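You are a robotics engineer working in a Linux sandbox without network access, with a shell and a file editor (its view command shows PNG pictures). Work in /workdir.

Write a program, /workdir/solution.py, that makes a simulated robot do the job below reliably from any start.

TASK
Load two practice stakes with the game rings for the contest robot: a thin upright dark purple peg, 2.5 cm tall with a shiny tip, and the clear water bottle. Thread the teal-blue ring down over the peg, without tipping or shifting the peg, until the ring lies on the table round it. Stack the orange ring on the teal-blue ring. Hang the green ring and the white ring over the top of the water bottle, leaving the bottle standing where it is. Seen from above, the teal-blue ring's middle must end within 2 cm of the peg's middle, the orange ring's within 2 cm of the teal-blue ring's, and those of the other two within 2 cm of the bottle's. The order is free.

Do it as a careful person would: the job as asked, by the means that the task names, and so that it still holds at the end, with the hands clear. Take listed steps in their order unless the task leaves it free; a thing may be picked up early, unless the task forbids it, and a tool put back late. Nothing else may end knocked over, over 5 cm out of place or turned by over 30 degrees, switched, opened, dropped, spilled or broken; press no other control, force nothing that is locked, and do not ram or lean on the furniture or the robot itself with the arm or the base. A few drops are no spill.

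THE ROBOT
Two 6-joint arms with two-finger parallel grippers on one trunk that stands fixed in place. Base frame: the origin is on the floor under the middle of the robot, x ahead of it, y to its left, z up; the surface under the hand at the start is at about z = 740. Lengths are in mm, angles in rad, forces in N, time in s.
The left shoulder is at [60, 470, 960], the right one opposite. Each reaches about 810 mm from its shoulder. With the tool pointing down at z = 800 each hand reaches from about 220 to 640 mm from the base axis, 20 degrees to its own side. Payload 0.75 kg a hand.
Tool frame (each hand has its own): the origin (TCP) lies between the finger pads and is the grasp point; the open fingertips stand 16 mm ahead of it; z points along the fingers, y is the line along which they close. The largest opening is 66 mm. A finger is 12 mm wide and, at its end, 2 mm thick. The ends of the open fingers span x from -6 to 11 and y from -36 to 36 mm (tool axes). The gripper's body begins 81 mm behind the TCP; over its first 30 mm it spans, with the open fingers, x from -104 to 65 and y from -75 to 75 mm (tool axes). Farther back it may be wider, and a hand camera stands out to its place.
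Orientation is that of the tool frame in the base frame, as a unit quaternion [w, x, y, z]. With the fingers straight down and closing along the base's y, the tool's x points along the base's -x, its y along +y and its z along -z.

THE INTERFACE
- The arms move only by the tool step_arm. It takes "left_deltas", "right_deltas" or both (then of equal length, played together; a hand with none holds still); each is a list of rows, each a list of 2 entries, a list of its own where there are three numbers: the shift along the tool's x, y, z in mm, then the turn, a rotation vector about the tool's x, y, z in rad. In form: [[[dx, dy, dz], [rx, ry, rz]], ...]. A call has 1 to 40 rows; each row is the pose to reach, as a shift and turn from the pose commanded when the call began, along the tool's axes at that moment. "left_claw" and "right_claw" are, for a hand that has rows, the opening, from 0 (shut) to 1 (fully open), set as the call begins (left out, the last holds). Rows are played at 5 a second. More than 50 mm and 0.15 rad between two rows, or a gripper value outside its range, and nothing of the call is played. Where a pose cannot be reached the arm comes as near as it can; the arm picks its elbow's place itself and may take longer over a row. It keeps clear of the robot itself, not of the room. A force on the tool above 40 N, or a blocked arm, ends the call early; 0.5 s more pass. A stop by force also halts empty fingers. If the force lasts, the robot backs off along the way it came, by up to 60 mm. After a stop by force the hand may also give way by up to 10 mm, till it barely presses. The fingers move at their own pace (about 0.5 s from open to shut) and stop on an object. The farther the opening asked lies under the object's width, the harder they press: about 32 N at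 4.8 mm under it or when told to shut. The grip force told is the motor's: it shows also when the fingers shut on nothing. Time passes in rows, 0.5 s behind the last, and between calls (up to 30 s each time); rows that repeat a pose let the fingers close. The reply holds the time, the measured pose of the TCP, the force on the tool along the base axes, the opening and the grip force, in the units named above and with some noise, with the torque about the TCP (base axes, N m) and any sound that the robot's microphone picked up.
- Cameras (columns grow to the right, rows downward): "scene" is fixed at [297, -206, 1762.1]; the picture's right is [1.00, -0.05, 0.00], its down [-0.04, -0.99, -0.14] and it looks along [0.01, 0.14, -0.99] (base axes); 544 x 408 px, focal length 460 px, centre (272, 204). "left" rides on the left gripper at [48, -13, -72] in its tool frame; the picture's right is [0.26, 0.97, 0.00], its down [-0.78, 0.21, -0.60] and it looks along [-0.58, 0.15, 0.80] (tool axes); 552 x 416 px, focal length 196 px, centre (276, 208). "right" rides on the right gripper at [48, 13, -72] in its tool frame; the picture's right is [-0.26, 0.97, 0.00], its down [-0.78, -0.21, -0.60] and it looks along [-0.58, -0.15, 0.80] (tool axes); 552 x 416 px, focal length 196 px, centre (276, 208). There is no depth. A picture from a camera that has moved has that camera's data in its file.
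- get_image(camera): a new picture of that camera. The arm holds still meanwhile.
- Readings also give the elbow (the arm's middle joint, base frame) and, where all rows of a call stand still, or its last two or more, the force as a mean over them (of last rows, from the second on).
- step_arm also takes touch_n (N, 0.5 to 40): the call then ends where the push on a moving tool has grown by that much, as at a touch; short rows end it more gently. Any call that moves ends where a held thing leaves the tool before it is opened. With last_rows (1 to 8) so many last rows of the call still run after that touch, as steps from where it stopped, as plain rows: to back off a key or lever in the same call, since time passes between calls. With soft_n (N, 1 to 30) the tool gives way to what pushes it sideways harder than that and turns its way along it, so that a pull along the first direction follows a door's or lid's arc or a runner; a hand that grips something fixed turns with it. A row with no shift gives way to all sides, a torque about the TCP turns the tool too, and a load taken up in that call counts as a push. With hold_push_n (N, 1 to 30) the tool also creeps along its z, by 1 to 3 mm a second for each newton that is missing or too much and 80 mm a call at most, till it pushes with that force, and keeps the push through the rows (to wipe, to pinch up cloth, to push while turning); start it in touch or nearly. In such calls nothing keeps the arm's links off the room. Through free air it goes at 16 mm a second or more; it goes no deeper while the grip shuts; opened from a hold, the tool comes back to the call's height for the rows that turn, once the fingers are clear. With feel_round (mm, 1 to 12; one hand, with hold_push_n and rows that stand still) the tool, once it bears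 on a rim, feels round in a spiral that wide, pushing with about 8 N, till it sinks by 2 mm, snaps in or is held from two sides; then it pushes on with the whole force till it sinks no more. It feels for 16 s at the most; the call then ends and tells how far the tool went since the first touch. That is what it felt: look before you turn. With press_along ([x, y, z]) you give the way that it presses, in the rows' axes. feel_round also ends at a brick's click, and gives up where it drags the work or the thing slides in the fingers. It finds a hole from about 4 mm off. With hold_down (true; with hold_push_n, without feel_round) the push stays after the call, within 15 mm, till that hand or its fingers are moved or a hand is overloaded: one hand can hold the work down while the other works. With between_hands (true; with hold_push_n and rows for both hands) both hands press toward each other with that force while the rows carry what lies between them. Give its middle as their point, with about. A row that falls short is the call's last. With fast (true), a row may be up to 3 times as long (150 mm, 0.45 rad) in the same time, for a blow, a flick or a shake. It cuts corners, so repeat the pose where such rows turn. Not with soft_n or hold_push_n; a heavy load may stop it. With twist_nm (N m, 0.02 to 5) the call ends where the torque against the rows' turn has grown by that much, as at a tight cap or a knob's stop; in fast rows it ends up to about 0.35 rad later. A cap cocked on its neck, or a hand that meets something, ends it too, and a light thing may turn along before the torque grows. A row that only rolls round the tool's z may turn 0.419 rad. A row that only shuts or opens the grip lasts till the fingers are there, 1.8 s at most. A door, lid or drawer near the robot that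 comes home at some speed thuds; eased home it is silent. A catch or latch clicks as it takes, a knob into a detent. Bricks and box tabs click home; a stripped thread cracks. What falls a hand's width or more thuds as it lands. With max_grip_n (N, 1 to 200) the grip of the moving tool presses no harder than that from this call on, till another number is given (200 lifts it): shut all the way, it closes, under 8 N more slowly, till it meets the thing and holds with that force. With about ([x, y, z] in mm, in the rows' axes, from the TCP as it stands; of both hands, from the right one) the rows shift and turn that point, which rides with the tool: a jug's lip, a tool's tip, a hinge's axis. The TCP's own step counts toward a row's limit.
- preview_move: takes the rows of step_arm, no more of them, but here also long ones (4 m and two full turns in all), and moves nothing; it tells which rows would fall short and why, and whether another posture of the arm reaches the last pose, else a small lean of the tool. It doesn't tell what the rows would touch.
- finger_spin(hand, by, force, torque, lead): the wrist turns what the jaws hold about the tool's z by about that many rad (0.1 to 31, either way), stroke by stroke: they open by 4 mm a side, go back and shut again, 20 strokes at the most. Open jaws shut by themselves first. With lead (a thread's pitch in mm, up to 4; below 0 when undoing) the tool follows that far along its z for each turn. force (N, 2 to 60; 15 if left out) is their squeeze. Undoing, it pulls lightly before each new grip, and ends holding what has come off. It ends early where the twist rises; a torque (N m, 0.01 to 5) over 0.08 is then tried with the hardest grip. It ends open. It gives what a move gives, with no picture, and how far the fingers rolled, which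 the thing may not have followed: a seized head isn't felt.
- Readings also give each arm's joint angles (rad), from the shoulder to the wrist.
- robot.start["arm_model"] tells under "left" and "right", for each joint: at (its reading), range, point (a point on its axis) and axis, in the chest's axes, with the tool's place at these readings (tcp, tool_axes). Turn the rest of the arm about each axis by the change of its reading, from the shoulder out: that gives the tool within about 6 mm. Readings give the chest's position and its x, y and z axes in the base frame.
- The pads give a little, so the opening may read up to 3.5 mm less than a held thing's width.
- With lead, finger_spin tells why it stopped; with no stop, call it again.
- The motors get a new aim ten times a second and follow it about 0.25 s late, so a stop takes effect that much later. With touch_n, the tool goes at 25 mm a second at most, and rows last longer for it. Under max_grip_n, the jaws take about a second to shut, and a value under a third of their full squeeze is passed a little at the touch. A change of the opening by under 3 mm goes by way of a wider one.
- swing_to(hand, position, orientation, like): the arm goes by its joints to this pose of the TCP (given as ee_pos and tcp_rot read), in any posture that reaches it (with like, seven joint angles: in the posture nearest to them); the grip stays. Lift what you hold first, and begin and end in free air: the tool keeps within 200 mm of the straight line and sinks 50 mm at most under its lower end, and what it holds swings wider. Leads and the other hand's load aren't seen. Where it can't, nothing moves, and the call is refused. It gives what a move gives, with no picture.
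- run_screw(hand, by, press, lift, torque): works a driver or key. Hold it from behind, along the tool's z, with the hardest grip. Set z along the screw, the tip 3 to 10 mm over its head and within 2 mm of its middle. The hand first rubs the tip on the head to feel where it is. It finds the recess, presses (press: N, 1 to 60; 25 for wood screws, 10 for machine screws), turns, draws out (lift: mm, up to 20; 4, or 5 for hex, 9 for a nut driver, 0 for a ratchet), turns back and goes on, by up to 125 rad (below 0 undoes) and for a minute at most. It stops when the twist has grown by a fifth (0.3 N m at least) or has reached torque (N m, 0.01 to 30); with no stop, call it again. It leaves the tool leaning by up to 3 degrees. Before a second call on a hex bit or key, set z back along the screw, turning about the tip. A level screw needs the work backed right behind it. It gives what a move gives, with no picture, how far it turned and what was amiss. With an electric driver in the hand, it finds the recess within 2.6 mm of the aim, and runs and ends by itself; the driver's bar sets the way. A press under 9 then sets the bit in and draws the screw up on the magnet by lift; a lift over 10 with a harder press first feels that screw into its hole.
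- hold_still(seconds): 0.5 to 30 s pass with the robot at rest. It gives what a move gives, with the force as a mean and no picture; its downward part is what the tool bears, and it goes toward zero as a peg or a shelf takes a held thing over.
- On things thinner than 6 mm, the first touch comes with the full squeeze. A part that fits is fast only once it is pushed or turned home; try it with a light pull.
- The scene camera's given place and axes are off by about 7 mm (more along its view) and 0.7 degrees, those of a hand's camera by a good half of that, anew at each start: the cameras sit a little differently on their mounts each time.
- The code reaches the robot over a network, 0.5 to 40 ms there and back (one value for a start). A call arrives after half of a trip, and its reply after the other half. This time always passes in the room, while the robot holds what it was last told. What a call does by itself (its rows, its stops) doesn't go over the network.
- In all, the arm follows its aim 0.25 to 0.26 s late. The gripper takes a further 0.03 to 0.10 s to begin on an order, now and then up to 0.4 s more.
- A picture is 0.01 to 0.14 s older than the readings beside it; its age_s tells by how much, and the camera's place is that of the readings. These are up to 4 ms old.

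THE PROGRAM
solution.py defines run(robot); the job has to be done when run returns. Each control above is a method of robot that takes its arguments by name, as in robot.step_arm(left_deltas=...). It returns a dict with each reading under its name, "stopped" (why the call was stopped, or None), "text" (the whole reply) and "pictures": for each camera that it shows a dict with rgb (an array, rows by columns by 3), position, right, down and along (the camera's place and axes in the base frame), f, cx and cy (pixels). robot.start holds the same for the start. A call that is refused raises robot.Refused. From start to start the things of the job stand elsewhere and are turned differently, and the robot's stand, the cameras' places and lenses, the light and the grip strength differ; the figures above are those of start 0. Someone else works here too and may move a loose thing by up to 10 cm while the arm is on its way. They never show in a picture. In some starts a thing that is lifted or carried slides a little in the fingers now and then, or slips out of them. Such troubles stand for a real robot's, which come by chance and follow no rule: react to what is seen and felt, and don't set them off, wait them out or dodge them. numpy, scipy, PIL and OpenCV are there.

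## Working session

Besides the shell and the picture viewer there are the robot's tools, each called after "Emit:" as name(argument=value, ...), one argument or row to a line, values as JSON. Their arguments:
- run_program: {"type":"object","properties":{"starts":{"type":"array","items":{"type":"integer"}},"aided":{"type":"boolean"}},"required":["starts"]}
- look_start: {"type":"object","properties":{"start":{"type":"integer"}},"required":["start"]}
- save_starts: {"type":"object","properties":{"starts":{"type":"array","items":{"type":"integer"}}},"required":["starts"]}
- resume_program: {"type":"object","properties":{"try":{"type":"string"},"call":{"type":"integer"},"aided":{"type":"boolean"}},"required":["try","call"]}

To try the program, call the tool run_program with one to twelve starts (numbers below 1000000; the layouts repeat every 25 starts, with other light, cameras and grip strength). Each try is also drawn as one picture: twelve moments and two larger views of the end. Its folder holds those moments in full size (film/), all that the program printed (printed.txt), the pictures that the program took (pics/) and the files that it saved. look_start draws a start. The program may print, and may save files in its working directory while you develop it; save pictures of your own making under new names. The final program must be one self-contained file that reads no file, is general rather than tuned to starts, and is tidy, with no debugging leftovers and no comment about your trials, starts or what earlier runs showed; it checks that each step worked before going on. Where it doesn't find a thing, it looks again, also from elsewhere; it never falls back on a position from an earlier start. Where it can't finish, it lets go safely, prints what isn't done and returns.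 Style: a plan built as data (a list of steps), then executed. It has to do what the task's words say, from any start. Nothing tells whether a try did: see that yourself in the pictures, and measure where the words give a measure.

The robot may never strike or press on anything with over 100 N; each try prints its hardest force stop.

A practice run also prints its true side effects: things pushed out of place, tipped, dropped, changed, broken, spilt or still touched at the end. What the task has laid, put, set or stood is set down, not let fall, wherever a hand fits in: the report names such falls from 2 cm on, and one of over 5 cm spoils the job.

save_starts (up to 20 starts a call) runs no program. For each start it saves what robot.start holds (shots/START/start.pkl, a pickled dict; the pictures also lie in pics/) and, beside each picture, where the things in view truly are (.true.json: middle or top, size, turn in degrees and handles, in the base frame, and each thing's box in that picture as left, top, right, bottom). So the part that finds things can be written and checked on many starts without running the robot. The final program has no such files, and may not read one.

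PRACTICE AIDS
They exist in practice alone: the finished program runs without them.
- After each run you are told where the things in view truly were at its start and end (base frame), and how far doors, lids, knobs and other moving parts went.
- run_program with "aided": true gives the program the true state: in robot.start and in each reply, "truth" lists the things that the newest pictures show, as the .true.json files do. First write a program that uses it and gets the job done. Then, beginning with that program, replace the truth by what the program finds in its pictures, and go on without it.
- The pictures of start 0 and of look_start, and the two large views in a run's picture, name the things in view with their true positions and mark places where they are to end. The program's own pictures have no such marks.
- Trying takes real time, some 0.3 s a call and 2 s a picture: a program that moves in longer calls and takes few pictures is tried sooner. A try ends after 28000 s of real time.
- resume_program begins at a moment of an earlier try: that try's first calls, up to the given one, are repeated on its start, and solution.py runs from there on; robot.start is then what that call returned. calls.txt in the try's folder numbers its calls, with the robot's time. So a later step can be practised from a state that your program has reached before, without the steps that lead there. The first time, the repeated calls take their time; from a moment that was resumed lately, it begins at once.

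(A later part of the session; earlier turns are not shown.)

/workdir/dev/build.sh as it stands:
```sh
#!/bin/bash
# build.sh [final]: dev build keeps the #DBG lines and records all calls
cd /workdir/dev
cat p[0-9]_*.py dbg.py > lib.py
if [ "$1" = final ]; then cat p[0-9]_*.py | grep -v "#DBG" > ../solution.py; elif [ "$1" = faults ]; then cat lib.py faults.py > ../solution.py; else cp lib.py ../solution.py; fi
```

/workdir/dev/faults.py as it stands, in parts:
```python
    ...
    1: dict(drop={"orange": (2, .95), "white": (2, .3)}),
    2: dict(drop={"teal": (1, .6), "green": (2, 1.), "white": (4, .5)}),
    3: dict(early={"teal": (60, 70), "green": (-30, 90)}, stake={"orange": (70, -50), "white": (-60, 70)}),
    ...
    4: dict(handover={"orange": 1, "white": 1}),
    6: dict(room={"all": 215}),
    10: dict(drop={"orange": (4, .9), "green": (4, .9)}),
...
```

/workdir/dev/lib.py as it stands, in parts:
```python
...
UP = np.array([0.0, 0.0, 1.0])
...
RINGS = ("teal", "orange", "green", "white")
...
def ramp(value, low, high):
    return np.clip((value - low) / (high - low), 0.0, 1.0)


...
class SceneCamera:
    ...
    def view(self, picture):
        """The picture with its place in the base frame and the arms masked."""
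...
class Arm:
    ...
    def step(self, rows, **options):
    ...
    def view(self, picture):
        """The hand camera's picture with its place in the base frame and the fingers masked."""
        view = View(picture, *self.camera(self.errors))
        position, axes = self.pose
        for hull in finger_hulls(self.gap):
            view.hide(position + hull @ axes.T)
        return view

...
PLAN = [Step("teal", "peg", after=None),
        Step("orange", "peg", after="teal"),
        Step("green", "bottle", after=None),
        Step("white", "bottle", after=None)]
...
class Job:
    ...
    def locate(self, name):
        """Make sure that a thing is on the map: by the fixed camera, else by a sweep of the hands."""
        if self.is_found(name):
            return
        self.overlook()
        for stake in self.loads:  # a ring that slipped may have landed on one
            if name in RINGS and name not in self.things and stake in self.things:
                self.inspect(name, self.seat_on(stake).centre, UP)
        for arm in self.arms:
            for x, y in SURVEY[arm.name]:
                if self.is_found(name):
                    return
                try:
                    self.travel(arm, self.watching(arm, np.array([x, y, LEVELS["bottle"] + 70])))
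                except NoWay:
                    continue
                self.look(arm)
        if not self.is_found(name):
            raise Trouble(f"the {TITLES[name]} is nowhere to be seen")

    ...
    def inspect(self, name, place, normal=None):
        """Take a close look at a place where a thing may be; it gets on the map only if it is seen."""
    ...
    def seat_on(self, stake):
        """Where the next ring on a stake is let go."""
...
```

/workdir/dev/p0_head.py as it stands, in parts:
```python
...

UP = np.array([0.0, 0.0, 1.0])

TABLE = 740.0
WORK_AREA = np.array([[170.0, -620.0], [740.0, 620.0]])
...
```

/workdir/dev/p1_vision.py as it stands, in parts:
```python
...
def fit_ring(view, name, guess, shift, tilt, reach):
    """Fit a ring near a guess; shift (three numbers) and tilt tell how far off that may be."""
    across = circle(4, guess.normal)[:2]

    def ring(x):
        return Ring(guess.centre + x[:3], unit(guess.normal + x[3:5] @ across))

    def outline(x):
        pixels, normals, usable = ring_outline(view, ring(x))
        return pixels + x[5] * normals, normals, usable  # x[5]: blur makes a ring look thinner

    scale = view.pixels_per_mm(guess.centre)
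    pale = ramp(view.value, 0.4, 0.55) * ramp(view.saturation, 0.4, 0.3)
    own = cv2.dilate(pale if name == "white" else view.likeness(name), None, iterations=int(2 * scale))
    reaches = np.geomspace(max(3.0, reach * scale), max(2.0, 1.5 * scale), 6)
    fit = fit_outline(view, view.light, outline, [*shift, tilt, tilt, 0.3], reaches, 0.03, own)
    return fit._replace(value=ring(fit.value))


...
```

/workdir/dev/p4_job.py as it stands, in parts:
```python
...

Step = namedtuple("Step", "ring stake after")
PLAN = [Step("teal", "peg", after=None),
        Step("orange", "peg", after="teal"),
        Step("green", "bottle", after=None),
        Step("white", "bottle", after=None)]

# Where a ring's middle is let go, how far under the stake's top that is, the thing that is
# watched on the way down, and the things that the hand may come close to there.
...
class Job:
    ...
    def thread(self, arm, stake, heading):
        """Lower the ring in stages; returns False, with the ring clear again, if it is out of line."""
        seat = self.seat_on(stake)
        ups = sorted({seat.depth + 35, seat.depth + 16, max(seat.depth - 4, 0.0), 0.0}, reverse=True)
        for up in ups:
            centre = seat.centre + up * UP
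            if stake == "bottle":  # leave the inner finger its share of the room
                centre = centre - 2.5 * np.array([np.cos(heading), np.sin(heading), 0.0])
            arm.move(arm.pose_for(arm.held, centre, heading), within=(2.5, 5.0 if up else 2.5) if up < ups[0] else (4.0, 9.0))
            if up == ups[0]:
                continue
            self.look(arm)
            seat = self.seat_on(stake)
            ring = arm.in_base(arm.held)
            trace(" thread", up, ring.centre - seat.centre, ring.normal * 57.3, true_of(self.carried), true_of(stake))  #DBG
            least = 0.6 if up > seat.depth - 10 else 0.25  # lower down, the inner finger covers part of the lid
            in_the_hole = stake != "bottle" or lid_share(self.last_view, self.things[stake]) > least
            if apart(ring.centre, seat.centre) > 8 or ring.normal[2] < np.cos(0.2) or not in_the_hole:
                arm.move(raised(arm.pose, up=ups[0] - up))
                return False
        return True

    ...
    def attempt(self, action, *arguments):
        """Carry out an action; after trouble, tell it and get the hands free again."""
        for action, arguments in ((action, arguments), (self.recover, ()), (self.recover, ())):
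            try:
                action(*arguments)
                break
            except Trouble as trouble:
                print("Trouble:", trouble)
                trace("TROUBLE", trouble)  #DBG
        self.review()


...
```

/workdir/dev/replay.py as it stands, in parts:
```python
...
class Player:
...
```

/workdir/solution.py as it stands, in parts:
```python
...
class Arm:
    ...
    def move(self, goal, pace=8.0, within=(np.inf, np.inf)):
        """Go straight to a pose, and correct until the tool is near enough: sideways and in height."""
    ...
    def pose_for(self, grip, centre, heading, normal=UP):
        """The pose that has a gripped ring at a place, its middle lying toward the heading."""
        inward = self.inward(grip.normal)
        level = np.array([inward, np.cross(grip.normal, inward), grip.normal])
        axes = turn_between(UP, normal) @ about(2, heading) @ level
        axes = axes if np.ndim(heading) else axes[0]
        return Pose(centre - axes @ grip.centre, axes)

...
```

```bash
cd /workdir && python3 dev/audit.py 015 | cut -c1-400; grep -A42 "FAULT drop white" runs/015_start2/trace.txt | grep -v -E "route|orange d|teal d" | cut -c1-170; echo; grep -A12 "FAULT drop green" runs/015_start10/trace.txt | cut -c1-170
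```

```text
015_start10 clear 0 err 6.4 heldshare 0.83 thread 3.3 50:FAULT drop orange, 52:T, 58:slide 6mm/1d, 104:FAULT drop green, 106:T
015_start11 clear 1 err 4.6 heldshare 0.86 thread 3.1 22:FAULT drop teal, 24:T, 28:anew teal, 73:chi45 r bottle, 95:FAULT drop white, 97:T, 101:anew white
015_start2 clear -2 err 4.1 heldshare 0.78 thread 4.1 17:FAULT drop teal, 19:T, 41:anew teal, 109:FAULT drop green, 111:T, 115:anew green, 160:FAULT drop white, 162:T, 169:cost 10.82, 180:T, 187:cost 10.88, 194:T, 198:cost 10.98, 208:T, 216:cost 10.75, 227:T, 233:cost 10.8, 244:T
015_start4 clear 0 err 3.6 heldshare 0.83 thread 3.2 16:anew bottle, 47:FAULT handover orange, 81:slide 3mm/5d, 117:FAULT handover white
015_start6 clear 2 err 5.6 heldshare 0.78 thread 3.4 21:slide 4mm/5d, 48:slide 3mm/6d, 73:slide 3mm/5d, 100:slide 3mm/4d
[160] FAULT drop white [ 554.5 -188.3  988.9]
[162] TROUBLE injected slip
[166]   s bottle d1184 s0.75 n36 chi0 [ 598.1 -185.6  955.9] 
[166]  look scene ['bottle', 'orange'] [-3.3  0.4 -8.1 -0.5  0.1  0. ]
[166] STEP Step(ring='white', stake='bottle', after=None)
[167]  look scene ['orange'] [-3.3  0.4 -8.2 -0.5  0.1  0. ]
[169]   l white d213 s0.85 n102 chi3 [488.8  76.  781.2] off [-110.2  258.  -139.5] tilt 2
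[169]   l peg d250 s0.90 n1 chi0 [488.2  75.2 740.2] off [ 0.2 -2.8  0.7]
[169]  look left ['peg', 'white'] [-0.9  0.   0.   1.4 -0.9 -5. ]
[169]  choose white 10.82 ('right', array([  0. ,  23.4, -52.3]))
[174]   r peg d248 s0.90 n1 chi0 [488.   75.  740.2] off [-0.  -3.   0.7]
[174]  look right ['orange', 'peg'] [ 0.3 -0.1  0.2 -1.6  0.5 -0.4]
[176]   r bottle d269 s1.00 n48 chi0 [ 598.1 -185.9  956.1] off [-2.9 -3.9 -0.4]
[176]  look right ['bottle', 'orange', 'teal'] [ 0.4 -0.1  0.3 -1.6  0.5 -0.5]
[178]   r bottle d346 s1.00 n48 chi0 [ 597.9 -185.7  956. ] off [-3.1 -3.7 -0.5]
[178]  look right ['bottle', 'orange'] [ 0.4 -0.1  0.3 -1.6  0.4 -0.5]
[180]   r bottle d337 s1.00 n25 chi0 [ 597.8 -185.8  956.1] off [-3.2 -3.8 -0.4]
[180]  look right ['bottle', 'orange', 'teal'] [ 0.4 -0.   0.3 -1.6  0.5 -0.5]
[180] TROUBLE the white ring is not to be seen where it was
[183]  look scene ['orange'] [-3.5  0.2 -8.9 -0.5  0.1  0. ]
[184]   s bottle d1182 s0.73 n35 chi0 [ 597.9 -185.7  956.1] 
[184]  look scene ['bottle', 'orange'] [-3.6  0.1 -9.  -0.5  0.1  0. ]
[184] STEP Step(ring='white', stake='bottle', after=None)
[185]   s bottle d1182 s0.79 n38 chi0 [ 598.  -185.7  956.1] 

[104] FAULT drop green [ 457.9 -131.8  986.6]
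[106] TROUBLE injected slip
[108]  route right 0 0 7.23 49.23
[110]   s bottle d690 s0.98 n47 chi0 [ 492.7 -102.7  956.1] 
[110]   s orange d961 s0.99 n97 chi0 [513.8 104.3 778.1] off [-2.2  4.3 -0.6]
[110]   s white d952 s0.95 n114 chi0 [364.6  48.3 752.6] off [-2.4  4.3 -0.1]
[110]  look scene ['bottle', 'orange', 'white'] [-4.  -0.2 -1.3  0.3 -0.2  0.4]
[110] STEP Step(ring='green', stake='bottle', after=None)
[111]   s bottle d690 s0.98 n47 chi0 [ 492.8 -102.7  956. ] 
[111]   s orange d961 s0.99 n97 chi0 [513.7 104.2 778.1] off [-2.3  4.2 -0.6]
[111]   s white d951 s0.88 n106 chi0 [364.4  48.3 752.6] off [-2.6  4.3 -0.1]
[111]  look scene ['bottle', 'orange', 'white'] [-4.1 -0.2 -1.4  0.3 -0.2  0.4]
[111]  route left 0 140 28.1 81.85
```

```bash
cd /workdir && python3 - <<'E'
def sub(f,a,b):
    s=open(f).read(); assert s.count(a)==1,(f,a,s.count(a)); open(f,'w').write(s.replace(a,b))
J='dev/p4_job.py'
sub('dev/p1_vision.py','''    reaches = np.geomspace(max(3.0, reach * scale), max(2.0, 1.5 * scale), 6)
''','''    if name == "white":  # the table is pale too, and lies beside every ring
        own *= ramp(view.saturation, 0.5, 0.4)
    reaches = np.geomspace(max(3.0, reach * scale), max(2.0, 1.5 * scale), 6)
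''')
sub(J,'''        for stake in self.loads:  # a ring that slipped may have landed on one
            if name in RINGS and name not in self.things and stake in self.things:
                self.inspect(name, self.seat_on(stake).centre, UP)
''','''        for step in PLAN:  # a ring that slipped may have landed on its stake
            if name == step.ring and name not in self.things and step.stake in self.things:
                self.inspect(name, self.seat_on(step.stake).centre, UP)
''')
sub('dev/faults.py','''2: dict(drop={"teal": (1, .6), "green": (2, 1.), "white": (4, .5)}),''','''2: dict(drop={"white": (4, .5)}),''')
sub('dev/faults.py','''6: dict(room={"all": 215}),''','''6: dict(room={"all": 240}),''')
E
dev/build.sh faults
cat > dev/t_white.py <<'E'
"""Replay logged runs; compare each white fit of the run's own code with the current code."""
import sys,os,glob,importlib.util,numpy as np
sys.path.insert(0,'/workdir/dev'); from replay import Player,Stop
import lib
from multiprocessing import Pool
def one(run):
    os.chdir('/tmp')
    src=open(f'/workdir/runs/{run}/solution.py').read()
    spec=importlib.util.spec_from_file_location('sol',f'/workdir/runs/{run}/solution.py'); m=importlib.util.module_from_spec(spec); spec.loader.exec_module(m)
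    m.trace=lambda *a:None; m.off_true=lambda *a:''; m.print=lambda *a:None; P=Player(run,10**6); out=[]
    old=m.fit_ring
    def my(view,name,*a):
        f=old(view,name,*a)
        if name=='white' and f.share>.6:
            g=lib.fit_ring(view,name,*a); out.append((run,P.i,round(f.share,2),round(g.share,2),round(float(np.linalg.norm(f.value.centre-g.value.centre)),1),f.value.centre.round().tolist()))
        return f
    m.fit_ring=my
    try: (m.run if 'FAULTS' in src else m._run)(P)
    except (Stop,AssertionError,IndexError) as e: pass
    return out
if __name__=='__main__':
    runs=[os.path.basename(d) for p in sys.argv[1:] for d in sorted(glob.glob(f'/workdir/runs/{p}*'))]
    R=sum(Pool(2).map(one,runs),[]); print(len(R))
    for r in R:
        if r[2]-r[3]>.06 or r[4]>1.5: print(*r)
E
python3 dev/t_white.py 013 011 015_start2 | head -40
```

```text
485
015_start2 169 0.85 0.14 19.2 [489.0, 76.0, 778.0]
015_start2 187 0.82 0.11 16.9 [489.0, 76.0, 779.0]
015_start2 192 0.82 0.18 20.5 [488.0, 75.0, 779.0]
015_start2 216 0.84 0.18 21.4 [489.0, 75.0, 779.0]
015_start2 233 0.81 0.15 21.1 [488.0, 75.0, 779.0]
```

Emit:
run_program(
  starts=[2,6],
  aided=true,
)

```text
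start 2: the program ran to its end; ended at 215 s after 114 calls; force stops 0; side effects: ring was dropped, not set down; picture: runs/016_start2/film.png
truly, at the start (base frame, mm): game ring middle [469.0, 300.0, 753.0], turned -85.0 degrees; side table top [560.0, 70.0, 740.0], turned -90.0 degrees; game ring middle [275.0, 266.0, 753.0], turned -50.0 degrees; game ring middle [276.0, -302.0, 753.0], turned -98.0 degrees; water bottle middle [601.0, -182.0, 846.0], turned 35.0 degrees; game ring middle [358.0, -103.0, 753.0], turned 5.0 degrees; stepped spacer stack middle [488.0, 78.0, 752.0], turned -90.0 degrees; lid middle [601.0, -182.0, 950.0], turned 35.0 degrees
truly, at the end (base frame, mm): game ring middle [488.0, 79.0, 753.0], turned 115.0 degrees; side table top [560.0, 70.0, 740.0], turned -90.0 degrees; game ring middle [488.0, 79.0, 779.0], turned 131.0 degrees; game ring middle [601.0, -182.0, 895.0], turned 50.0 degrees; water bottle middle [601.0, -182.0, 846.0], turned 35.0 degrees; game ring middle [599.0, -182.0, 921.0], turned -153.0 degrees; stepped spacer stack middle [488.0, 78.0, 752.0], turned -90.0 degrees; outlet tester middle [296.0, -441.0, 753.0], turned -60.0 degrees; lift stick middle [426.0, -663.0, 797.0], turned to -0.0 degrees (shut -24.0, open 24.0); sponge middle [450.0, -450.0, 756.0]; build log middle [400.0, 530.0, 746.0], turned -90.0 degrees; drive stick middle [518.0, -647.0, 797.0], turned to 0.0 degrees (shut -24.0, open 24.0)
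truly, parts that move: lift stick turns from -24 (shut) to 24 (open) degrees: -0 at the start, -0 to -0 on the way, -0 at the end; drive stick turns from -24 (shut) to 24 (open) degrees: 0 at the start, 0 to 0 on the way, 0 at the end; surface cleaner trigger turns from 0 (shut) to 20 (open) degrees: -0 at the start, -0 to -0 on the way, -0 at the end; desk lamp switch slides from 0 (shut) to 2 (open) mm: -0 at the start, -0 to -0 on the way, -0 at the end
Trouble: injected slip
All four rings are on their stakes.

start 6: the program ran to its end; ended at 213 s after 119 calls; force stops 0; side effects: none; picture: runs/016_start6/film.png
truly, at the start (base frame, mm): game ring middle [489.0, 210.0, 753.0], turned -175.0 degrees; side table top [610.0, 20.0, 740.0], turned -90.0 degrees; game ring middle [308.0, 293.0, 753.0], turned 5.0 degrees; game ring middle [352.0, -302.0, 753.0], turned -13.0 degrees; water bottle middle [460.0, -141.0, 846.0], turned -73.0 degrees; game ring middle [304.0, -108.0, 753.0], turned 174.0 degrees; stepped spacer stack middle [468.0, 57.0, 752.0], turned -90.0 degrees; lid middle [460.0, -141.0, 950.0], turned -73.0 degrees
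truly, at the end (base frame, mm): game ring middle [467.0, 56.0, 753.0], turned 78.0 degrees; side table top [610.0, 20.0, 740.0], turned -90.0 degrees; game ring middle [468.0, 56.0, 779.0], turned -174.0 degrees; game ring middle [459.0, -141.0, 898.0], turned -135.0 degrees; water bottle middle [460.0, -141.0, 846.0], turned -73.0 degrees; game ring middle [458.0, -142.0, 924.0], turned -35.0 degrees; stepped spacer stack middle [468.0, 57.0, 752.0], turned -90.0 degrees; lid middle [460.0, -141.0, 950.0], turned -73.0 degrees; outlet tester middle [346.0, -491.0, 753.0], turned -60.0 degrees; build log middle [450.0, 480.0, 746.0], turned -90.0 degrees; vice jaw middle [240.0, 750.0, 810.0], slid to 0.0 (shut 0.0, open 80.0)
truly, parts that move: vice jaw slides from 0 (shut) to 80 (open) mm: 0 at the start, 0 to 0 on the way, 0 at the end; lift stick turns from -24 (shut) to 24 (open) degrees: -0 at the start, -0 to -0 on the way, -0 at the end; surface cleaner trigger turns from 0 (shut) to 20 (open) degrees: -0 at the start, -0 to -0 on the way, -0 at the end
Trouble: no hand can move the white ring to a better place
Trouble: no hand can move the white ring to a better place
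All four rings are on their stakes.
```

```bash
cd /workdir && python3 - <<'E'
def sub(f,a,b):
    s=open(f).read(); assert s.count(a)==1,(f,a,s.count(a)); open(f,'w').write(s.replace(a,b))
plan='''Step = namedtuple("Step", "ring stake after")
PLAN = [Step("teal", "peg", after=None),
        Step("orange", "peg", after="teal"),
        Step("green", "bottle", after=None),
        Step("white", "bottle", after=None)]

'''
sub('dev/p4_job.py',plan,'')
sub('dev/p0_head.py','UP = np.array([0.0, 0.0, 1.0])\n\n','# Which ring goes on which stake, and the ring that has to be there before it.\n'+plan+'UP = np.array([0.0, 0.0, 1.0])\n')
sub('dev/p4_job.py','''            arm.move(arm.pose_for(arm.held, centre, heading), within=(2.5, 5.0 if up else 2.5) if up < ups[0] else (4.0, 9.0))
            if up == ups[0]:
                continue
''','''            pose = arm.pose_for(arm.held, centre, heading)
            if up == ups[0]:
                arm.move(pose, within=(4.0, 9.0))
                continue
            arm.move(pose, within=(2.5, 5.0 if up else 2.5))
''')
sub('dev/p4_job.py','''        for action, arguments in ((action, arguments), (self.recover, ()), (self.recover, ())):
            try:
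                action(*arguments)
                break
''','''        for measure in (lambda: action(*arguments), self.recover, self.recover):
            try:
                measure()
                break
''')
E
dev/build.sh final; wc -l solution.py; awk 'length>120{print FILENAME": "FNR": "length}' solution.py; grep -n -i -E "trace|DBG|truth|pickle|open\(|start [0-9]|trial|earlier" solution.py; python3 - <<'E'
import ast,re,collections
src=open('/workdir/solution.py').read(); t=ast.parse(src)
names=collections.Counter(re.findall(r'[A-Za-z_]\w*',src))
defs=[n.name for n in ast.walk(t) if isinstance(n,(ast.FunctionDef,ast.ClassDef))]
defs+=[x.id for n in ast.walk(t) if isinstance(n,ast.Assign) for g in n.targets for x in ast.walk(g) if isinstance(x,ast.Name)]
defs+=[x.attr for n in ast.walk(t) if isinstance(n,ast.Assign) for g in n.targets for x in ast.walk(g) if isinstance(x,ast.Attribute)]
defs+=[a.asname or a.name for n in ast.walk(t) if isinstance(n,(ast.Import,ast.ImportFrom)) for a in n.names]
print('used once:',sorted({d for d in defs if names[d]<2}))
for f in ast.walk(t):
    if isinstance(f,ast.FunctionDef):
        st={x.id for x in ast.walk(f) if isinstance(x,ast.Name) and isinstance(x.ctx,ast.Store)}|{a.arg for a in f.args.args}
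        ld={x.id for x in ast.walk(f) if isinstance(x,ast.Name) and isinstance(x.ctx,ast.Load)}
        u=st-ld-{'_','self'}
        if u: print(f.name,u)
E
grep -n "#" solution.py | grep -v '^[0-9]*:# ---' | cut -c1-170
```

```text
1437 solution.py
192:        def misses(trial):
193:            return ((edges - outline(trial)[0]) * normals).sum(1)
used once: ['__contains__', '__getitem__', 'run']
19:# Which ring goes on which stake, and the ring that has to be there before it.
29:RING_RADIUS = 38.1  # of the tube's middle line
34:FINGERTIP = 16.0  # ahead of the TCP
38:# Hue in degrees and its tolerance.
44:# The height of each thing's mark while it is on the table. The marks are the top of the
45:# bottle's lid, the foot of the peg and the middle of a ring.
282:        return pixels + x[5] * normals, normals, usable  # x[5]: blur makes a ring look thinner
287:    if name == "white":  # the table is pale too, and lies beside every ring
329:    share, count = (0.8, 60) if name == "white" else (0.6, 45)  # stains can look like the white ring
558:        self.side = 1 if name == "right" else -1  # the side of the tool's y that has the camera
568:        self.limits[4, 0] = 0.15  # never through the straight wrist
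570:        self.slack = np.zeros(6)  # how far the command is ahead of each joint
571:        self.held = None  # the ring in the fingers, in tool axes
813:    SURPRISE = 30.0  # squared misfit, in standard deviations, at which a thing counts as moved
821:        self.normals = {}  # of the rings that do not lie flat on the table
917:# Boxes that the arms keep out of: their own base plate, the desk lamp's shade, and the tall
918:# things along the back of the table.
924:SAFE = 45.0  # clearance beyond which more brings no gain
925:UNFIT = 50.0  # cost from which a pose is not used
1032:# Where a ring's middle is let go, how far under the stake's top that is, the thing that is
1033:# watched on the way down, and the things that the hand may come close to there.
1037:TRIES = 2  # of a step in each round
1041:HANG_DEPTH = 47.0  # under the lid's top: the inner finger just clears the bottle's shoulder
1056:        self.loads = {"peg": [], "bottle": []}  # the rings on each stake, from the bottom up
1057:        self.carried = None  # the name of the ring in a hand
1059:        self.hunches = []  # places where the peg may stand
1060:        self.spots = []  # places where a ring could be laid down
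1062:    # Looking
1144:        for step in PLAN:  # a ring that slipped may have landed on its stake
1195:    # Moving
1289:            if stake == "bottle":  # leave the inner finger its share of the room
1299:            least = 0.6 if up > seat.depth - 10 else 0.25  # lower down, the inner finger covers part of the lid
1347:    # The steps
1425:    job.attempt(job.locate, "bottle")  # the hands stay high until they know where it stands
```

Emit:
run_program(
  starts=[31008,42109,53210,64311,75412,86513,97614,108715,119816,130917,141018,152119],
)

```text
start 31008: the program ran to its end; ended at 209 s after 113 calls; force stops 0; side effects: none; picture: runs/017_start31008/film.png
truly, at the start (base frame, mm): game ring middle [452.0, 288.0, 753.0], turned 161.0 degrees; side table top [610.0, 20.0, 740.0], turned -90.0 degrees; game ring middle [315.0, 89.0, 753.0], turned 7.0 degrees; game ring middle [306.0, -326.0, 753.0], turned -42.0 degrees; water bottle middle [567.0, -103.0, 846.0], turned 106.0 degrees; game ring middle [400.0, -126.0, 753.0], turned 1.0 degrees; stepped spacer stack middle [511.0, 134.0, 752.0], turned -90.0 degrees; lid middle [567.0, -103.0, 950.0], turned 106.0 degrees
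truly, at the end (base frame, mm): game ring middle [512.0, 134.0, 753.0], turned -20.0 degrees; side table top [610.0, 20.0, 740.0], turned -90.0 degrees; game ring middle [512.0, 134.0, 779.0], turned 147.0 degrees; game ring middle [567.0, -104.0, 897.0], turned 139.0 degrees; water bottle middle [567.0, -103.0, 846.0], turned 106.0 degrees; game ring middle [565.0, -105.0, 923.0], turned 91.0 degrees; stepped spacer stack middle [511.0, 134.0, 752.0], turned -90.0 degrees; outlet tester middle [346.0, -491.0, 753.0], turned -60.0 degrees; build log middle [450.0, 480.0, 746.0], turned -90.0 degrees; vice jaw middle [240.0, 750.0, 810.0], slid to 0.0 (shut 0.0, open 80.0)
truly, parts that move: vice jaw slides from 0 (shut) to 80 (open) mm: 0 at the start, 0 to 0 on the way, 0 at the end; desk lamp switch slides from 0 (shut) to 2 (open) mm: -0 at the start, -0 to -0 on the way, -0 at the end; surface cleaner trigger turns from 0 (shut) to 20 (open) degrees: -0 at the start, -0 to -0 on the way, -0 at the end
All four rings are on their stakes.

start 42109: the program ran to its end; ended at 203 s after 114 calls; force stops 0; side effects: none; picture: runs/017_start42109/film.png
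truly, at the start (base frame, mm): game ring middle [456.0, 348.0, 753.0], turned -171.0 degrees; side table top [560.0, 70.0, 740.0], turned -90.0 degrees; game ring middle [263.0, 309.0, 753.0], turned 121.0 degrees; game ring middle [286.0, -226.0, 753.0], turned 144.0 degrees; water bottle middle [397.0, -64.0, 846.0], turned 115.0 degrees; game ring middle [357.0, 101.0, 753.0], turned -49.0 degrees; stepped spacer stack middle [551.0, 181.0, 752.0], turned -90.0 degrees; lid middle [397.0, -64.0, 950.0], turned 114.0 degrees
truly, at the end (base frame, mm): game ring middle [550.0, 181.0, 753.0], turned 41.0 degrees; side table top [560.0, 70.0, 740.0], turned -90.0 degrees; game ring middle [551.0, 182.0, 779.0], turned -68.0 degrees; game ring middle [397.0, -64.0, 895.0], turned 40.0 degrees; water bottle middle [397.0, -64.0, 846.0], turned 115.0 degrees; game ring middle [395.0, -61.0, 921.0], turned 32.0 degrees; outlet tester middle [296.0, -441.0, 753.0], turned -60.0 degrees; build log middle [400.0, 530.0, 746.0], turned -90.0 degrees; lift stick middle [426.0, -663.0, 797.0], turned to -0.0 degrees (shut -24.0, open 24.0); sponge middle [450.0, -321.0, 756.0]
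truly, parts that move: lift stick turns from -24 (shut) to 24 (open) degrees: -0 at the start, -0 to -0 on the way, -0 at the end; surface cleaner trigger turns from 0 (shut) to 20 (open) degrees: -0 at the start, -0 to -0 on the way, -0 at the end; desk lamp switch slides from 0 (shut) to 2 (open) mm: -0 at the start, -0 to -0 on the way, -0 at the end
All four rings are on their stakes.

start 53210: the program ran to its end; ended at 205 s after 113 calls; force stops 0; side effects: none; picture: runs/017_start53210/film.png
truly, at the start (base frame, mm): game ring middle [478.0, 233.0, 753.0], turned -174.0 degrees; side table top [610.0, 20.0, 740.0], turned -90.0 degrees; game ring middle [319.0, 220.0, 753.0], turned 61.0 degrees; game ring middle [329.0, -238.0, 753.0], turned 140.0 degrees; water bottle middle [497.0, -105.0, 846.0], turned -15.0 degrees; game ring middle [367.0, 44.0, 753.0], turned -164.0 degrees; stepped spacer stack middle [516.0, 99.0, 752.0], turned -90.0 degrees; lid middle [497.0, -105.0, 950.0], turned -15.0 degrees
truly, at the end (base frame, mm): game ring middle [517.0, 99.0, 753.0], turned 86.0 degrees; side table top [610.0, 20.0, 740.0], turned -90.0 degrees; game ring middle [517.0, 99.0, 779.0], turned -121.0 degrees; game ring middle [497.0, -105.0, 895.0], turned -60.0 degrees; water bottle middle [497.0, -105.0, 846.0], turned -15.0 degrees; game ring middle [495.0, -107.0, 921.0], turned -173.0 degrees; stepped spacer stack middle [516.0, 99.0, 752.0], turned -90.0 degrees; outlet tester middle [346.0, -491.0, 753.0], turned -60.0 degrees; build log middle [450.0, 480.0, 746.0], turned -90.0 degrees; vice jaw middle [240.0, 750.0, 810.0], slid to 0.0 (shut 0.0, open 80.0)
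truly, parts that move: vice jaw slides from 0 (shut) to 80 (open) mm: 0 at the start, 0 to 0 on the way, 0 at the end; surface cleaner trigger turns from 0 (shut) to 20 (open) degrees: -0 at the start, -0 to -0 on the way, -0 at the end; desk lamp switch slides from 0 (shut) to 2 (open) mm: -0 at the start, -0 to -0 on the way, -0 at the end
All four rings are on their stakes.

start 64311: the program ran to its end; ended at 194 s after 110 calls; force stops 0; side effects: none; picture: runs/017_start64311/film.png
truly, at the start (base frame, mm): game ring middle [431.0, 287.0, 753.0], turned -89.0 degrees; side table top [560.0, 70.0, 740.0], turned -90.0 degrees; game ring middle [272.0, 286.0, 753.0], turned 34.0 degrees; game ring middle [330.0, -221.0, 753.0], turned 100.0 degrees; water bottle middle [529.0, -75.0, 846.0], turned 81.0 degrees; game ring middle [258.0, 29.0, 753.0], turned -172.0 degrees; stepped spacer stack middle [459.0, 118.0, 752.0], turned -90.0 degrees; lid middle [529.0, -75.0, 950.0], turned 81.0 degrees
truly, at the end (base frame, mm): game ring middle [459.0, 118.0, 753.0], turned 11.0 degrees; side table top [560.0, 70.0, 740.0], turned -90.0 degrees; game ring middle [460.0, 121.0, 779.0], turned -126.0 degrees; game ring middle [529.0, -75.0, 895.0], turned -84.0 degrees; water bottle middle [529.0, -75.0, 846.0], turned 81.0 degrees; game ring middle [527.0, -78.0, 921.0], turned 79.0 degrees; stepped spacer stack middle [459.0, 118.0, 752.0], turned -90.0 degrees; outlet tester middle [296.0, -441.0, 753.0], turned -60.0 degrees; lift stick middle [426.0, -663.0, 797.0], turned to -0.0 degrees (shut -24.0, open 24.0); build log middle [400.0, 530.0, 746.0], turned -90.0 degrees; sponge middle [450.0, -358.0, 756.0]; drive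 stick middle [518.0, -647.0, 797.0], turned to 0.0 degrees (shut -24.0, open 24.0); game controller middle [467.0, -628.0, 759.0], turned -170.0 degrees
truly, parts that move: lift stick turns from -24 (shut) to 24 (open) degrees: -0 at the start, -0 to -0 on the way, -0 at the end; drive stick turns from -24 (shut) to 24 (open) degrees: 0 at the start, 0 to 0 on the way, 0 at the end; surface cleaner trigger turns from 0 (shut) to 20 (open) degrees: -0 at the start, -0 to -0 on the way, -0 at the end; desk lamp switch slides from 0 (shut) to 2 (open) mm: -0 at the start, -0 to -0 on the way, -0 at the end
All four rings are on their stakes.

start 75412: the program ran to its end; ended at 205 s after 112 calls; force stops 0; side effects: none; picture: runs/017_start75412/film.png
truly, at the start (base frame, mm): game ring middle [458.0, 258.0, 753.0], turned -4.0 degrees; side table top [560.0, 20.0, 740.0], turned -90.0 degrees; game ring middle [255.0, 236.0, 753.0], turned 114.0 degrees; game ring middle [290.0, -266.0, 753.0], turned -99.0 degrees; water bottle middle [332.0, -110.0, 846.0], turned 47.0 degrees; game ring middle [277.0, 54.0, 753.0], turned -33.0 degrees; stepped spacer stack middle [516.0, 32.0, 752.0], turned -90.0 degrees; lid middle [332.0, -110.0, 950.0], turned 47.0 degrees; build log middle [400.0, 480.0, 746.0], turned -90.0 degrees
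truly, at the end (base frame, mm): game ring middle [516.0, 32.0, 753.0], turned -145.0 degrees; side table top [560.0, 20.0, 740.0], turned -90.0 degrees; game ring middle [517.0, 32.0, 779.0], turned -68.0 degrees; game ring middle [332.0, -110.0, 895.0], turned 152.0 degrees; water bottle middle [332.0, -110.0, 846.0], turned 47.0 degrees; game ring middle [332.0, -108.0, 921.0], turned 56.0 degrees; outlet tester middle [296.0, -491.0, 753.0], turned -60.0 degrees; build log middle [400.0, 480.0, 746.0], turned -90.0 degrees; lid middle [332.0, -110.0, 950.0], turned 47.0 degrees; sponge middle [450.0, -398.0, 756.0]; vice jaw middle [190.0, 750.0, 810.0], slid to 0.0 (shut 0.0, open 80.0); lift stick middle [426.0, -713.0, 797.0], turned to -0.0 degrees (shut -24.0, open 24.0)
truly, parts that move: vice jaw slides from 0 (shut) to 80 (open) mm: 0 at the start, 0 to 0 on the way, 0 at the end; lift stick turns from -24 (shut) to 24 (open) degrees: -0 at the start, -0 to -0 on the way, -0 at the end; surface cleaner trigger turns from 0 (shut) to 20 (open) degrees: -0 at the start, -0 to -0 on the way, -0 at the end; desk lamp switch slides from 0 (shut) to 2 (open) mm: -0 at the start, -0 to -0 on the way, -0 at the end
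All four rings are on their stakes.

start 86513: the program ran to its end; ended at 193 s after 113 calls; force stops 0; side effects: none; picture: runs/017_start86513/film.png
truly, at the start (base frame, mm): game ring middle [503.0, 201.0, 753.0], turned 177.0 degrees; side table top [560.0, 70.0, 740.0], turned -90.0 degrees; game ring middle [257.0, 174.0, 753.0], turned 133.0 degrees; game ring middle [311.0, -285.0, 753.0], turned -115.0 degrees; water bottle middle [494.0, -198.0, 846.0], turned 126.0 degrees; game ring middle [352.0, -60.0, 753.0], turned -111.0 degrees; stepped spacer stack middle [466.0, 121.0, 752.0], turned -90.0 degrees; lid middle [494.0, -198.0, 950.0], turned 126.0 degrees
truly, at the end (base frame, mm): game ring middle [465.0, 117.0, 753.0], turned 140.0 degrees; side table top [560.0, 70.0, 740.0], turned -90.0 degrees; game ring middle [466.0, 118.0, 779.0], turned 50.0 degrees; game ring middle [494.0, -198.0, 895.0], turned 21.0 degrees; water bottle middle [494.0, -198.0, 846.0], turned 126.0 degrees; game ring middle [492.0, -199.0, 921.0], turned 109.0 degrees; stepped spacer stack middle [466.0, 121.0, 752.0], turned -90.0 degrees; outlet tester middle [296.0, -441.0, 753.0], turned -60.0 degrees; lid middle [494.0, -198.0, 950.0], turned 126.0 degrees; build log middle [400.0, 530.0, 746.0], turned -90.0 degrees; lift stick middle [426.0, -663.0, 797.0], turned to -0.0 degrees (shut -24.0, open 24.0); sponge middle [479.0, -420.0, 756.0]; drive stick middle [518.0, -647.0, 797.0], turned to 0.0 degrees (shut -24.0, open 24.0)
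truly, parts that move: lift stick turns from -24 (shut) to 24 (open) degrees: -0 at the start, -0 to -0 on the way, -0 at the end; drive stick turns from -24 (shut) to 24 (open) degrees: 0 at the start, 0 to 0 on the way, 0 at the end; surface cleaner trigger turns from 0 (shut) to 20 (open) degrees: -0 at the start, -0 to -0 on the way, -0 at the end; desk lamp switch slides from 0 (shut) to 2 (open) mm: -0 at the start, -0 to -0 on the way, -0 at the end
All four rings are on their stakes.

start 97614: the program ran to its end; ended at 202 s after 114 calls; force stops 0; side effects: none; picture: runs/017_start97614/film.png
truly, at the start (base frame, mm): game ring middle [497.0, 295.0, 753.0], turned 100.0 degrees; side table top [560.0, 70.0, 740.0], turned -90.0 degrees; game ring middle [317.0, 339.0, 753.0], turned 85.0 degrees; game ring middle [402.0, -224.0, 753.0], turned -172.0 degrees; water bottle middle [531.0, -185.0, 846.0], turned -171.0 degrees; game ring middle [269.0, -23.0, 753.0], turned 71.0 degrees; stepped spacer stack middle [462.0, 111.0, 752.0], turned -90.0 degrees; lid middle [531.0, -185.0, 950.0], turned -171.0 degrees; build log middle [400.0, 530.0, 746.0], turned -90.0 degrees
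truly, at the end (base frame, mm): game ring middle [464.0, 109.0, 753.0], turned -111.0 degrees; side table top [560.0, 70.0, 740.0], turned -90.0 degrees; game ring middle [464.0, 110.0, 779.0], turned -114.0 degrees; game ring middle [531.0, -185.0, 895.0], turned -66.0 degrees; water bottle middle [531.0, -185.0, 846.0], turned -171.0 degrees; game ring middle [528.0, -186.0, 921.0], turned -60.0 degrees; stepped spacer stack middle [462.0, 111.0, 752.0], turned -90.0 degrees; outlet tester middle [296.0, -441.0, 753.0], turned -60.0 degrees; lift stick middle [426.0, -663.0, 797.0], turned to -0.0 degrees (shut -24.0, open 24.0); build log middle [400.0, 530.0, 746.0], turned -90.0 degrees; lid middle [531.0, -185.0, 950.0], turned -171.0 degrees; sponge middle [450.0, -373.0, 756.0]
truly, parts that move: surface cleaner trigger turns from 0 (shut) to 20 (open) degrees: -0 at the start, -0 to -0 on the way, -0 at the end; desk lamp switch slides from 0 (shut) to 2 (open) mm: -0 at the start, -0 to -0 on the way, -0 at the end; lift stick turns from -24 (shut) to 24 (open) degrees: -0 at the start, -0 to -0 on the way, -0 at the end
All four rings are on their stakes.

start 108715: the program ran to its end; ended at 206 s after 114 calls; force stops 0; side effects: none; picture: runs/017_start108715/film.png
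truly, at the start (base frame, mm): game ring middle [498.0, 337.0, 753.0], turned 93.0 degrees; side table top [610.0, 70.0, 740.0], turned -90.0 degrees; game ring middle [303.0, 294.0, 753.0], turned 176.0 degrees; game ring middle [296.0, -305.0, 753.0], turned 81.0 degrees; water bottle middle [374.0, -162.0, 846.0], turned -7.0 degrees; game ring middle [296.0, 24.0, 753.0], turned 4.0 degrees; stepped spacer stack middle [488.0, 3.0, 752.0], turned -90.0 degrees; lid middle [374.0, -162.0, 950.0], turned -7.0 degrees
truly, at the end (base frame, mm): game ring middle [490.0, 1.0, 753.0], turned -61.0 degrees; side table top [610.0, 70.0, 740.0], turned -90.0 degrees; game ring middle [490.0, 1.0, 779.0], turned -10.0 degrees; game ring middle [374.0, -162.0, 895.0], turned -22.0 degrees; water bottle middle [374.0, -162.0, 846.0], turned -7.0 degrees; game ring middle [371.0, -165.0, 921.0], turned -96.0 degrees; stepped spacer stack middle [488.0, 3.0, 752.0], turned -90.0 degrees; lid middle [374.0, -162.0, 950.0], turned -7.0 degrees; outlet tester middle [346.0, -441.0, 753.0], turned -60.0 degrees; sponge middle [460.0, -420.0, 756.0]; build log middle [450.0, 530.0, 746.0], turned -90.0 degrees
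truly, parts that move: surface cleaner trigger turns from 0 (shut) to 20 (open) degrees: -0 at the start, -0 to -0 on the way, -0 at the end; desk lamp switch slides from 0 (shut) to 2 (open) mm: -0 at the start, -0 to -0 on the way, -0 at the end
All four rings are on their stakes.

start 119816: the program ran to its end; ended at 208 s after 113 calls; force stops 0; side effects: none; picture: runs/017_start119816/film.png
truly, at the start (base frame, mm): game ring middle [401.0, 234.0, 753.0], turned 179.0 degrees; side table top [560.0, 70.0, 740.0], turned -90.0 degrees; game ring middle [242.0, 319.0, 753.0], turned 12.0 degrees; game ring middle [291.0, -310.0, 753.0], turned -179.0 degrees; water bottle middle [314.0, -129.0, 846.0], turned 115.0 degrees; game ring middle [243.0, 49.0, 753.0], turned 169.0 degrees; stepped spacer stack middle [399.0, 3.0, 752.0], turned -90.0 degrees; lid middle [314.0, -129.0, 950.0], turned 115.0 degrees; build log middle [400.0, 530.0, 746.0], turned -90.0 degrees
truly, at the end (base frame, mm): game ring middle [398.0, 2.0, 753.0], turned -25.0 degrees; side table top [560.0, 70.0, 740.0], turned -90.0 degrees; game ring middle [397.0, 1.0, 779.0], turned -178.0 degrees; game ring middle [314.0, -129.0, 897.0], turned 49.0 degrees; water bottle middle [314.0, -129.0, 846.0], turned 115.0 degrees; game ring middle [310.0, -126.0, 923.0], turned -101.0 degrees; stepped spacer stack middle [399.0, 3.0, 752.0], turned -90.0 degrees; outlet tester middle [296.0, -441.0, 753.0], turned -60.0 degrees; lid middle [314.0, -129.0, 950.0], turned 115.0 degrees; sponge middle [415.0, -420.0, 756.0]; lift stick middle [426.0, -663.0, 797.0], turned to -0.0 degrees (shut -24.0, open 24.0); build log middle [400.0, 530.0, 746.0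], turned -90.0 degrees
truly, parts that move: lift stick turns from -24 (shut) to 24 (open) degrees: -0 at the start, -0 to -0 on the way, -0 at the end; surface cleaner trigger turns from 0 (shut) to 20 (open) degrees: -0 at the start, -0 to -0 on the way, -0 at the end; desk lamp switch slides from 0 (shut) to 2 (open) mm: -0 at the start, -0 to -0 on the way, -0 at the end; drive stick turns from -24 (shut) to 24 (open) degrees: 0 at the start, 0 to 0 on the way, 0 at the end
All four rings are on their stakes.

start 130917: the program ran to its end; ended at 197 s after 111 calls; force stops 0; side effects: none; picture: runs/017_start130917/film.png
truly, at the start (base frame, mm): game ring middle [490.0, 359.0, 753.0], turned 103.0 degrees; side table top [560.0, 70.0, 740.0], turned -90.0 degrees; game ring middle [266.0, 206.0, 753.0], turned 43.0 degrees; game ring middle [311.0, -274.0, 753.0], turned -147.0 degrees; water bottle middle [564.0, -100.0, 846.0], turned 54.0 degrees; game ring middle [297.0, -26.0, 753.0], turned 24.0 degrees; stepped spacer stack middle [464.0, 75.0, 752.0], turned -90.0 degrees; lid middle [564.0, -100.0, 950.0], turned 54.0 degrees; build log middle [400.0, 530.0, 746.0], turned -90.0 degrees
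truly, at the end (base frame, mm): game ring middle [465.0, 73.0, 753.0], turned -48.0 degrees; side table top [560.0, 70.0, 740.0], turned -90.0 degrees; game ring middle [465.0, 75.0, 779.0], turned -138.0 degrees; game ring middle [564.0, -100.0, 895.0], turned 39.0 degrees; water bottle middle [564.0, -100.0, 846.0], turned 54.0 degrees; game ring middle [561.0, -101.0, 921.0], turned -85.0 degrees; stepped spacer stack middle [464.0, 75.0, 752.0], turned -90.0 degrees; outlet tester middle [296.0, -441.0, 753.0], turned -60.0 degrees; build log middle [400.0, 530.0, 746.0], turned -90.0 degrees; lift stick middle [426.0, -663.0, 797.0], turned to -0.0 degrees (shut -24.0, open 24.0); sponge middle [450.0, -380.0, 756.0]
truly, parts that move: lift stick turns from -24 (shut) to 24 (open) degrees: -0 at the start, -0 to -0 on the way, -0 at the end; drive stick turns from -24 (shut) to 24 (open) degrees: 0 at the start, 0 to 0 on the way, 0 at the end; surface cleaner trigger turns from 0 (shut) to 20 (open) degrees: -0 at the start, -0 to -0 on the way, -0 at the end; desk lamp switch slides from 0 (shut) to 2 (open) mm: -0 at the start, -0 to -0 on the way, -0 at the end
All four rings are on their stakes.

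start 141018: the program ran to its end; ended at 212 s after 114 calls; force stops 0; side effects: none; picture: runs/017_start141018/film.png
truly, at the start (base frame, mm): game ring middle [495.0, 344.0, 753.0], turned -178.0 degrees; side table top [560.0, 70.0, 740.0], turned -90.0 degrees; game ring middle [376.0, 131.0, 753.0], turned 90.0 degrees; game ring middle [360.0, -293.0, 753.0], turned -99.0 degrees; water bottle middle [413.0, -109.0, 846.0], turned -101.0 degrees; game ring middle [251.0, -24.0, 753.0], turned -9.0 degrees; stepped spacer stack middle [525.0, 127.0, 752.0], turned -90.0 degrees; lid middle [413.0, -109.0, 950.0], turned -101.0 degrees
truly, at the end (base frame, mm): game ring middle [525.0, 127.0, 753.0], turned 22.0 degrees; game ring middle [524.0, 128.0, 779.0], turned -20.0 degrees; game ring middle [413.0, -109.0, 897.0], turned 142.0 degrees; water bottle middle [413.0, -109.0, 846.0], turned -101.0 degrees; game ring middle [411.0, -110.0, 923.0], turned -159.0 degrees; stepped spacer stack middle [525.0, 127.0, 752.0], turned -90.0 degrees; outlet tester middle [296.0, -441.0, 753.0], turned -60.0 degrees; build log middle [400.0, 530.0, 746.0], turned -90.0 degrees; lift stick middle [426.0, -663.0, 797.0], turned to -0.0 degrees (shut -24.0, open 24.0); lid middle [413.0, -109.0, 950.0], turned -101.0 degrees; sponge middle [483.0, -420.0, 756.0]
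truly, parts that move: lift stick turns from -24 (shut) to 24 (open) degrees: -0 at the start, -0 to -0 on the way, -0 at the end; drive stick turns from -24 (shut) to 24 (open) degrees: 0 at the start, 0 to 0 on the way, 0 at the end; surface cleaner trigger turns from 0 (shut) to 20 (open) degrees: -0 at the start, -0 to -0 on the way, -0 at the end; desk lamp switch slides from 0 (shut) to 2 (open) mm: -0 at the start, -0 to -0 on the way, -0 at the end; vice jaw slides from 0 (shut) to 80 (open) mm: 0 at the start, 0 to 0 on the way, 0 at the end
All four rings are on their stakes.

start 152119: the program ran to its end; ended at 190 s after 110 calls; force stops 0; side effects: none; picture: runs/017_start152119/film.png
truly, at the start (base frame, mm): game ring middle [535.0, 243.0, 753.0], turned -160.0 degrees; side table top [610.0, 20.0, 740.0], turned -90.0 degrees; game ring middle [315.0, 208.0, 753.0], turned 178.0 degrees; game ring middle [387.0, -233.0, 753.0], turned -99.0 degrees; water bottle middle [508.0, -81.0, 846.0], turned 28.0 degrees; game ring middle [306.0, -51.0, 753.0], turned 177.0 degrees; stepped spacer stack middle [540.0, 109.0, 752.0], turned -90.0 degrees; lid middle [508.0, -81.0, 950.0], turned 28.0 degrees; build log middle [450.0, 480.0, 746.0], turned -90.0 degrees
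truly, at the end (base frame, mm): game ring middle [540.0, 109.0, 753.0], turned 150.0 degrees; side table top [610.0, 20.0, 740.0], turned -90.0 degrees; game ring middle [539.0, 111.0, 779.0], turned 8.0 degrees; game ring middle [508.0, -81.0, 895.0], turned 43.0 degrees; water bottle middle [508.0, -81.0, 846.0], turned 28.0 degrees; game ring middle [505.0, -83.0, 921.0], turned 128.0 degrees; stepped spacer stack middle [540.0, 109.0, 752.0], turned -90.0 degrees; outlet tester middle [346.0, -491.0, 753.0], turned -60.0 degrees; build log middle [450.0, 480.0, 746.0], turned -90.0 degrees
truly, parts that move: vice jaw slides from 0 (shut) to 80 (open) mm: 0 at the start, 0 to 0 on the way, 0 at the end; surface cleaner trigger turns from 0 (shut) to 20 (open) degrees: -0 at the start, -0 to -0 on the way, -0 at the end; desk lamp switch slides from 0 (shut) to 2 (open) mm: -0 at the start, -0 to -0 on the way, -0 at the end
All four rings are on their stakes.
```

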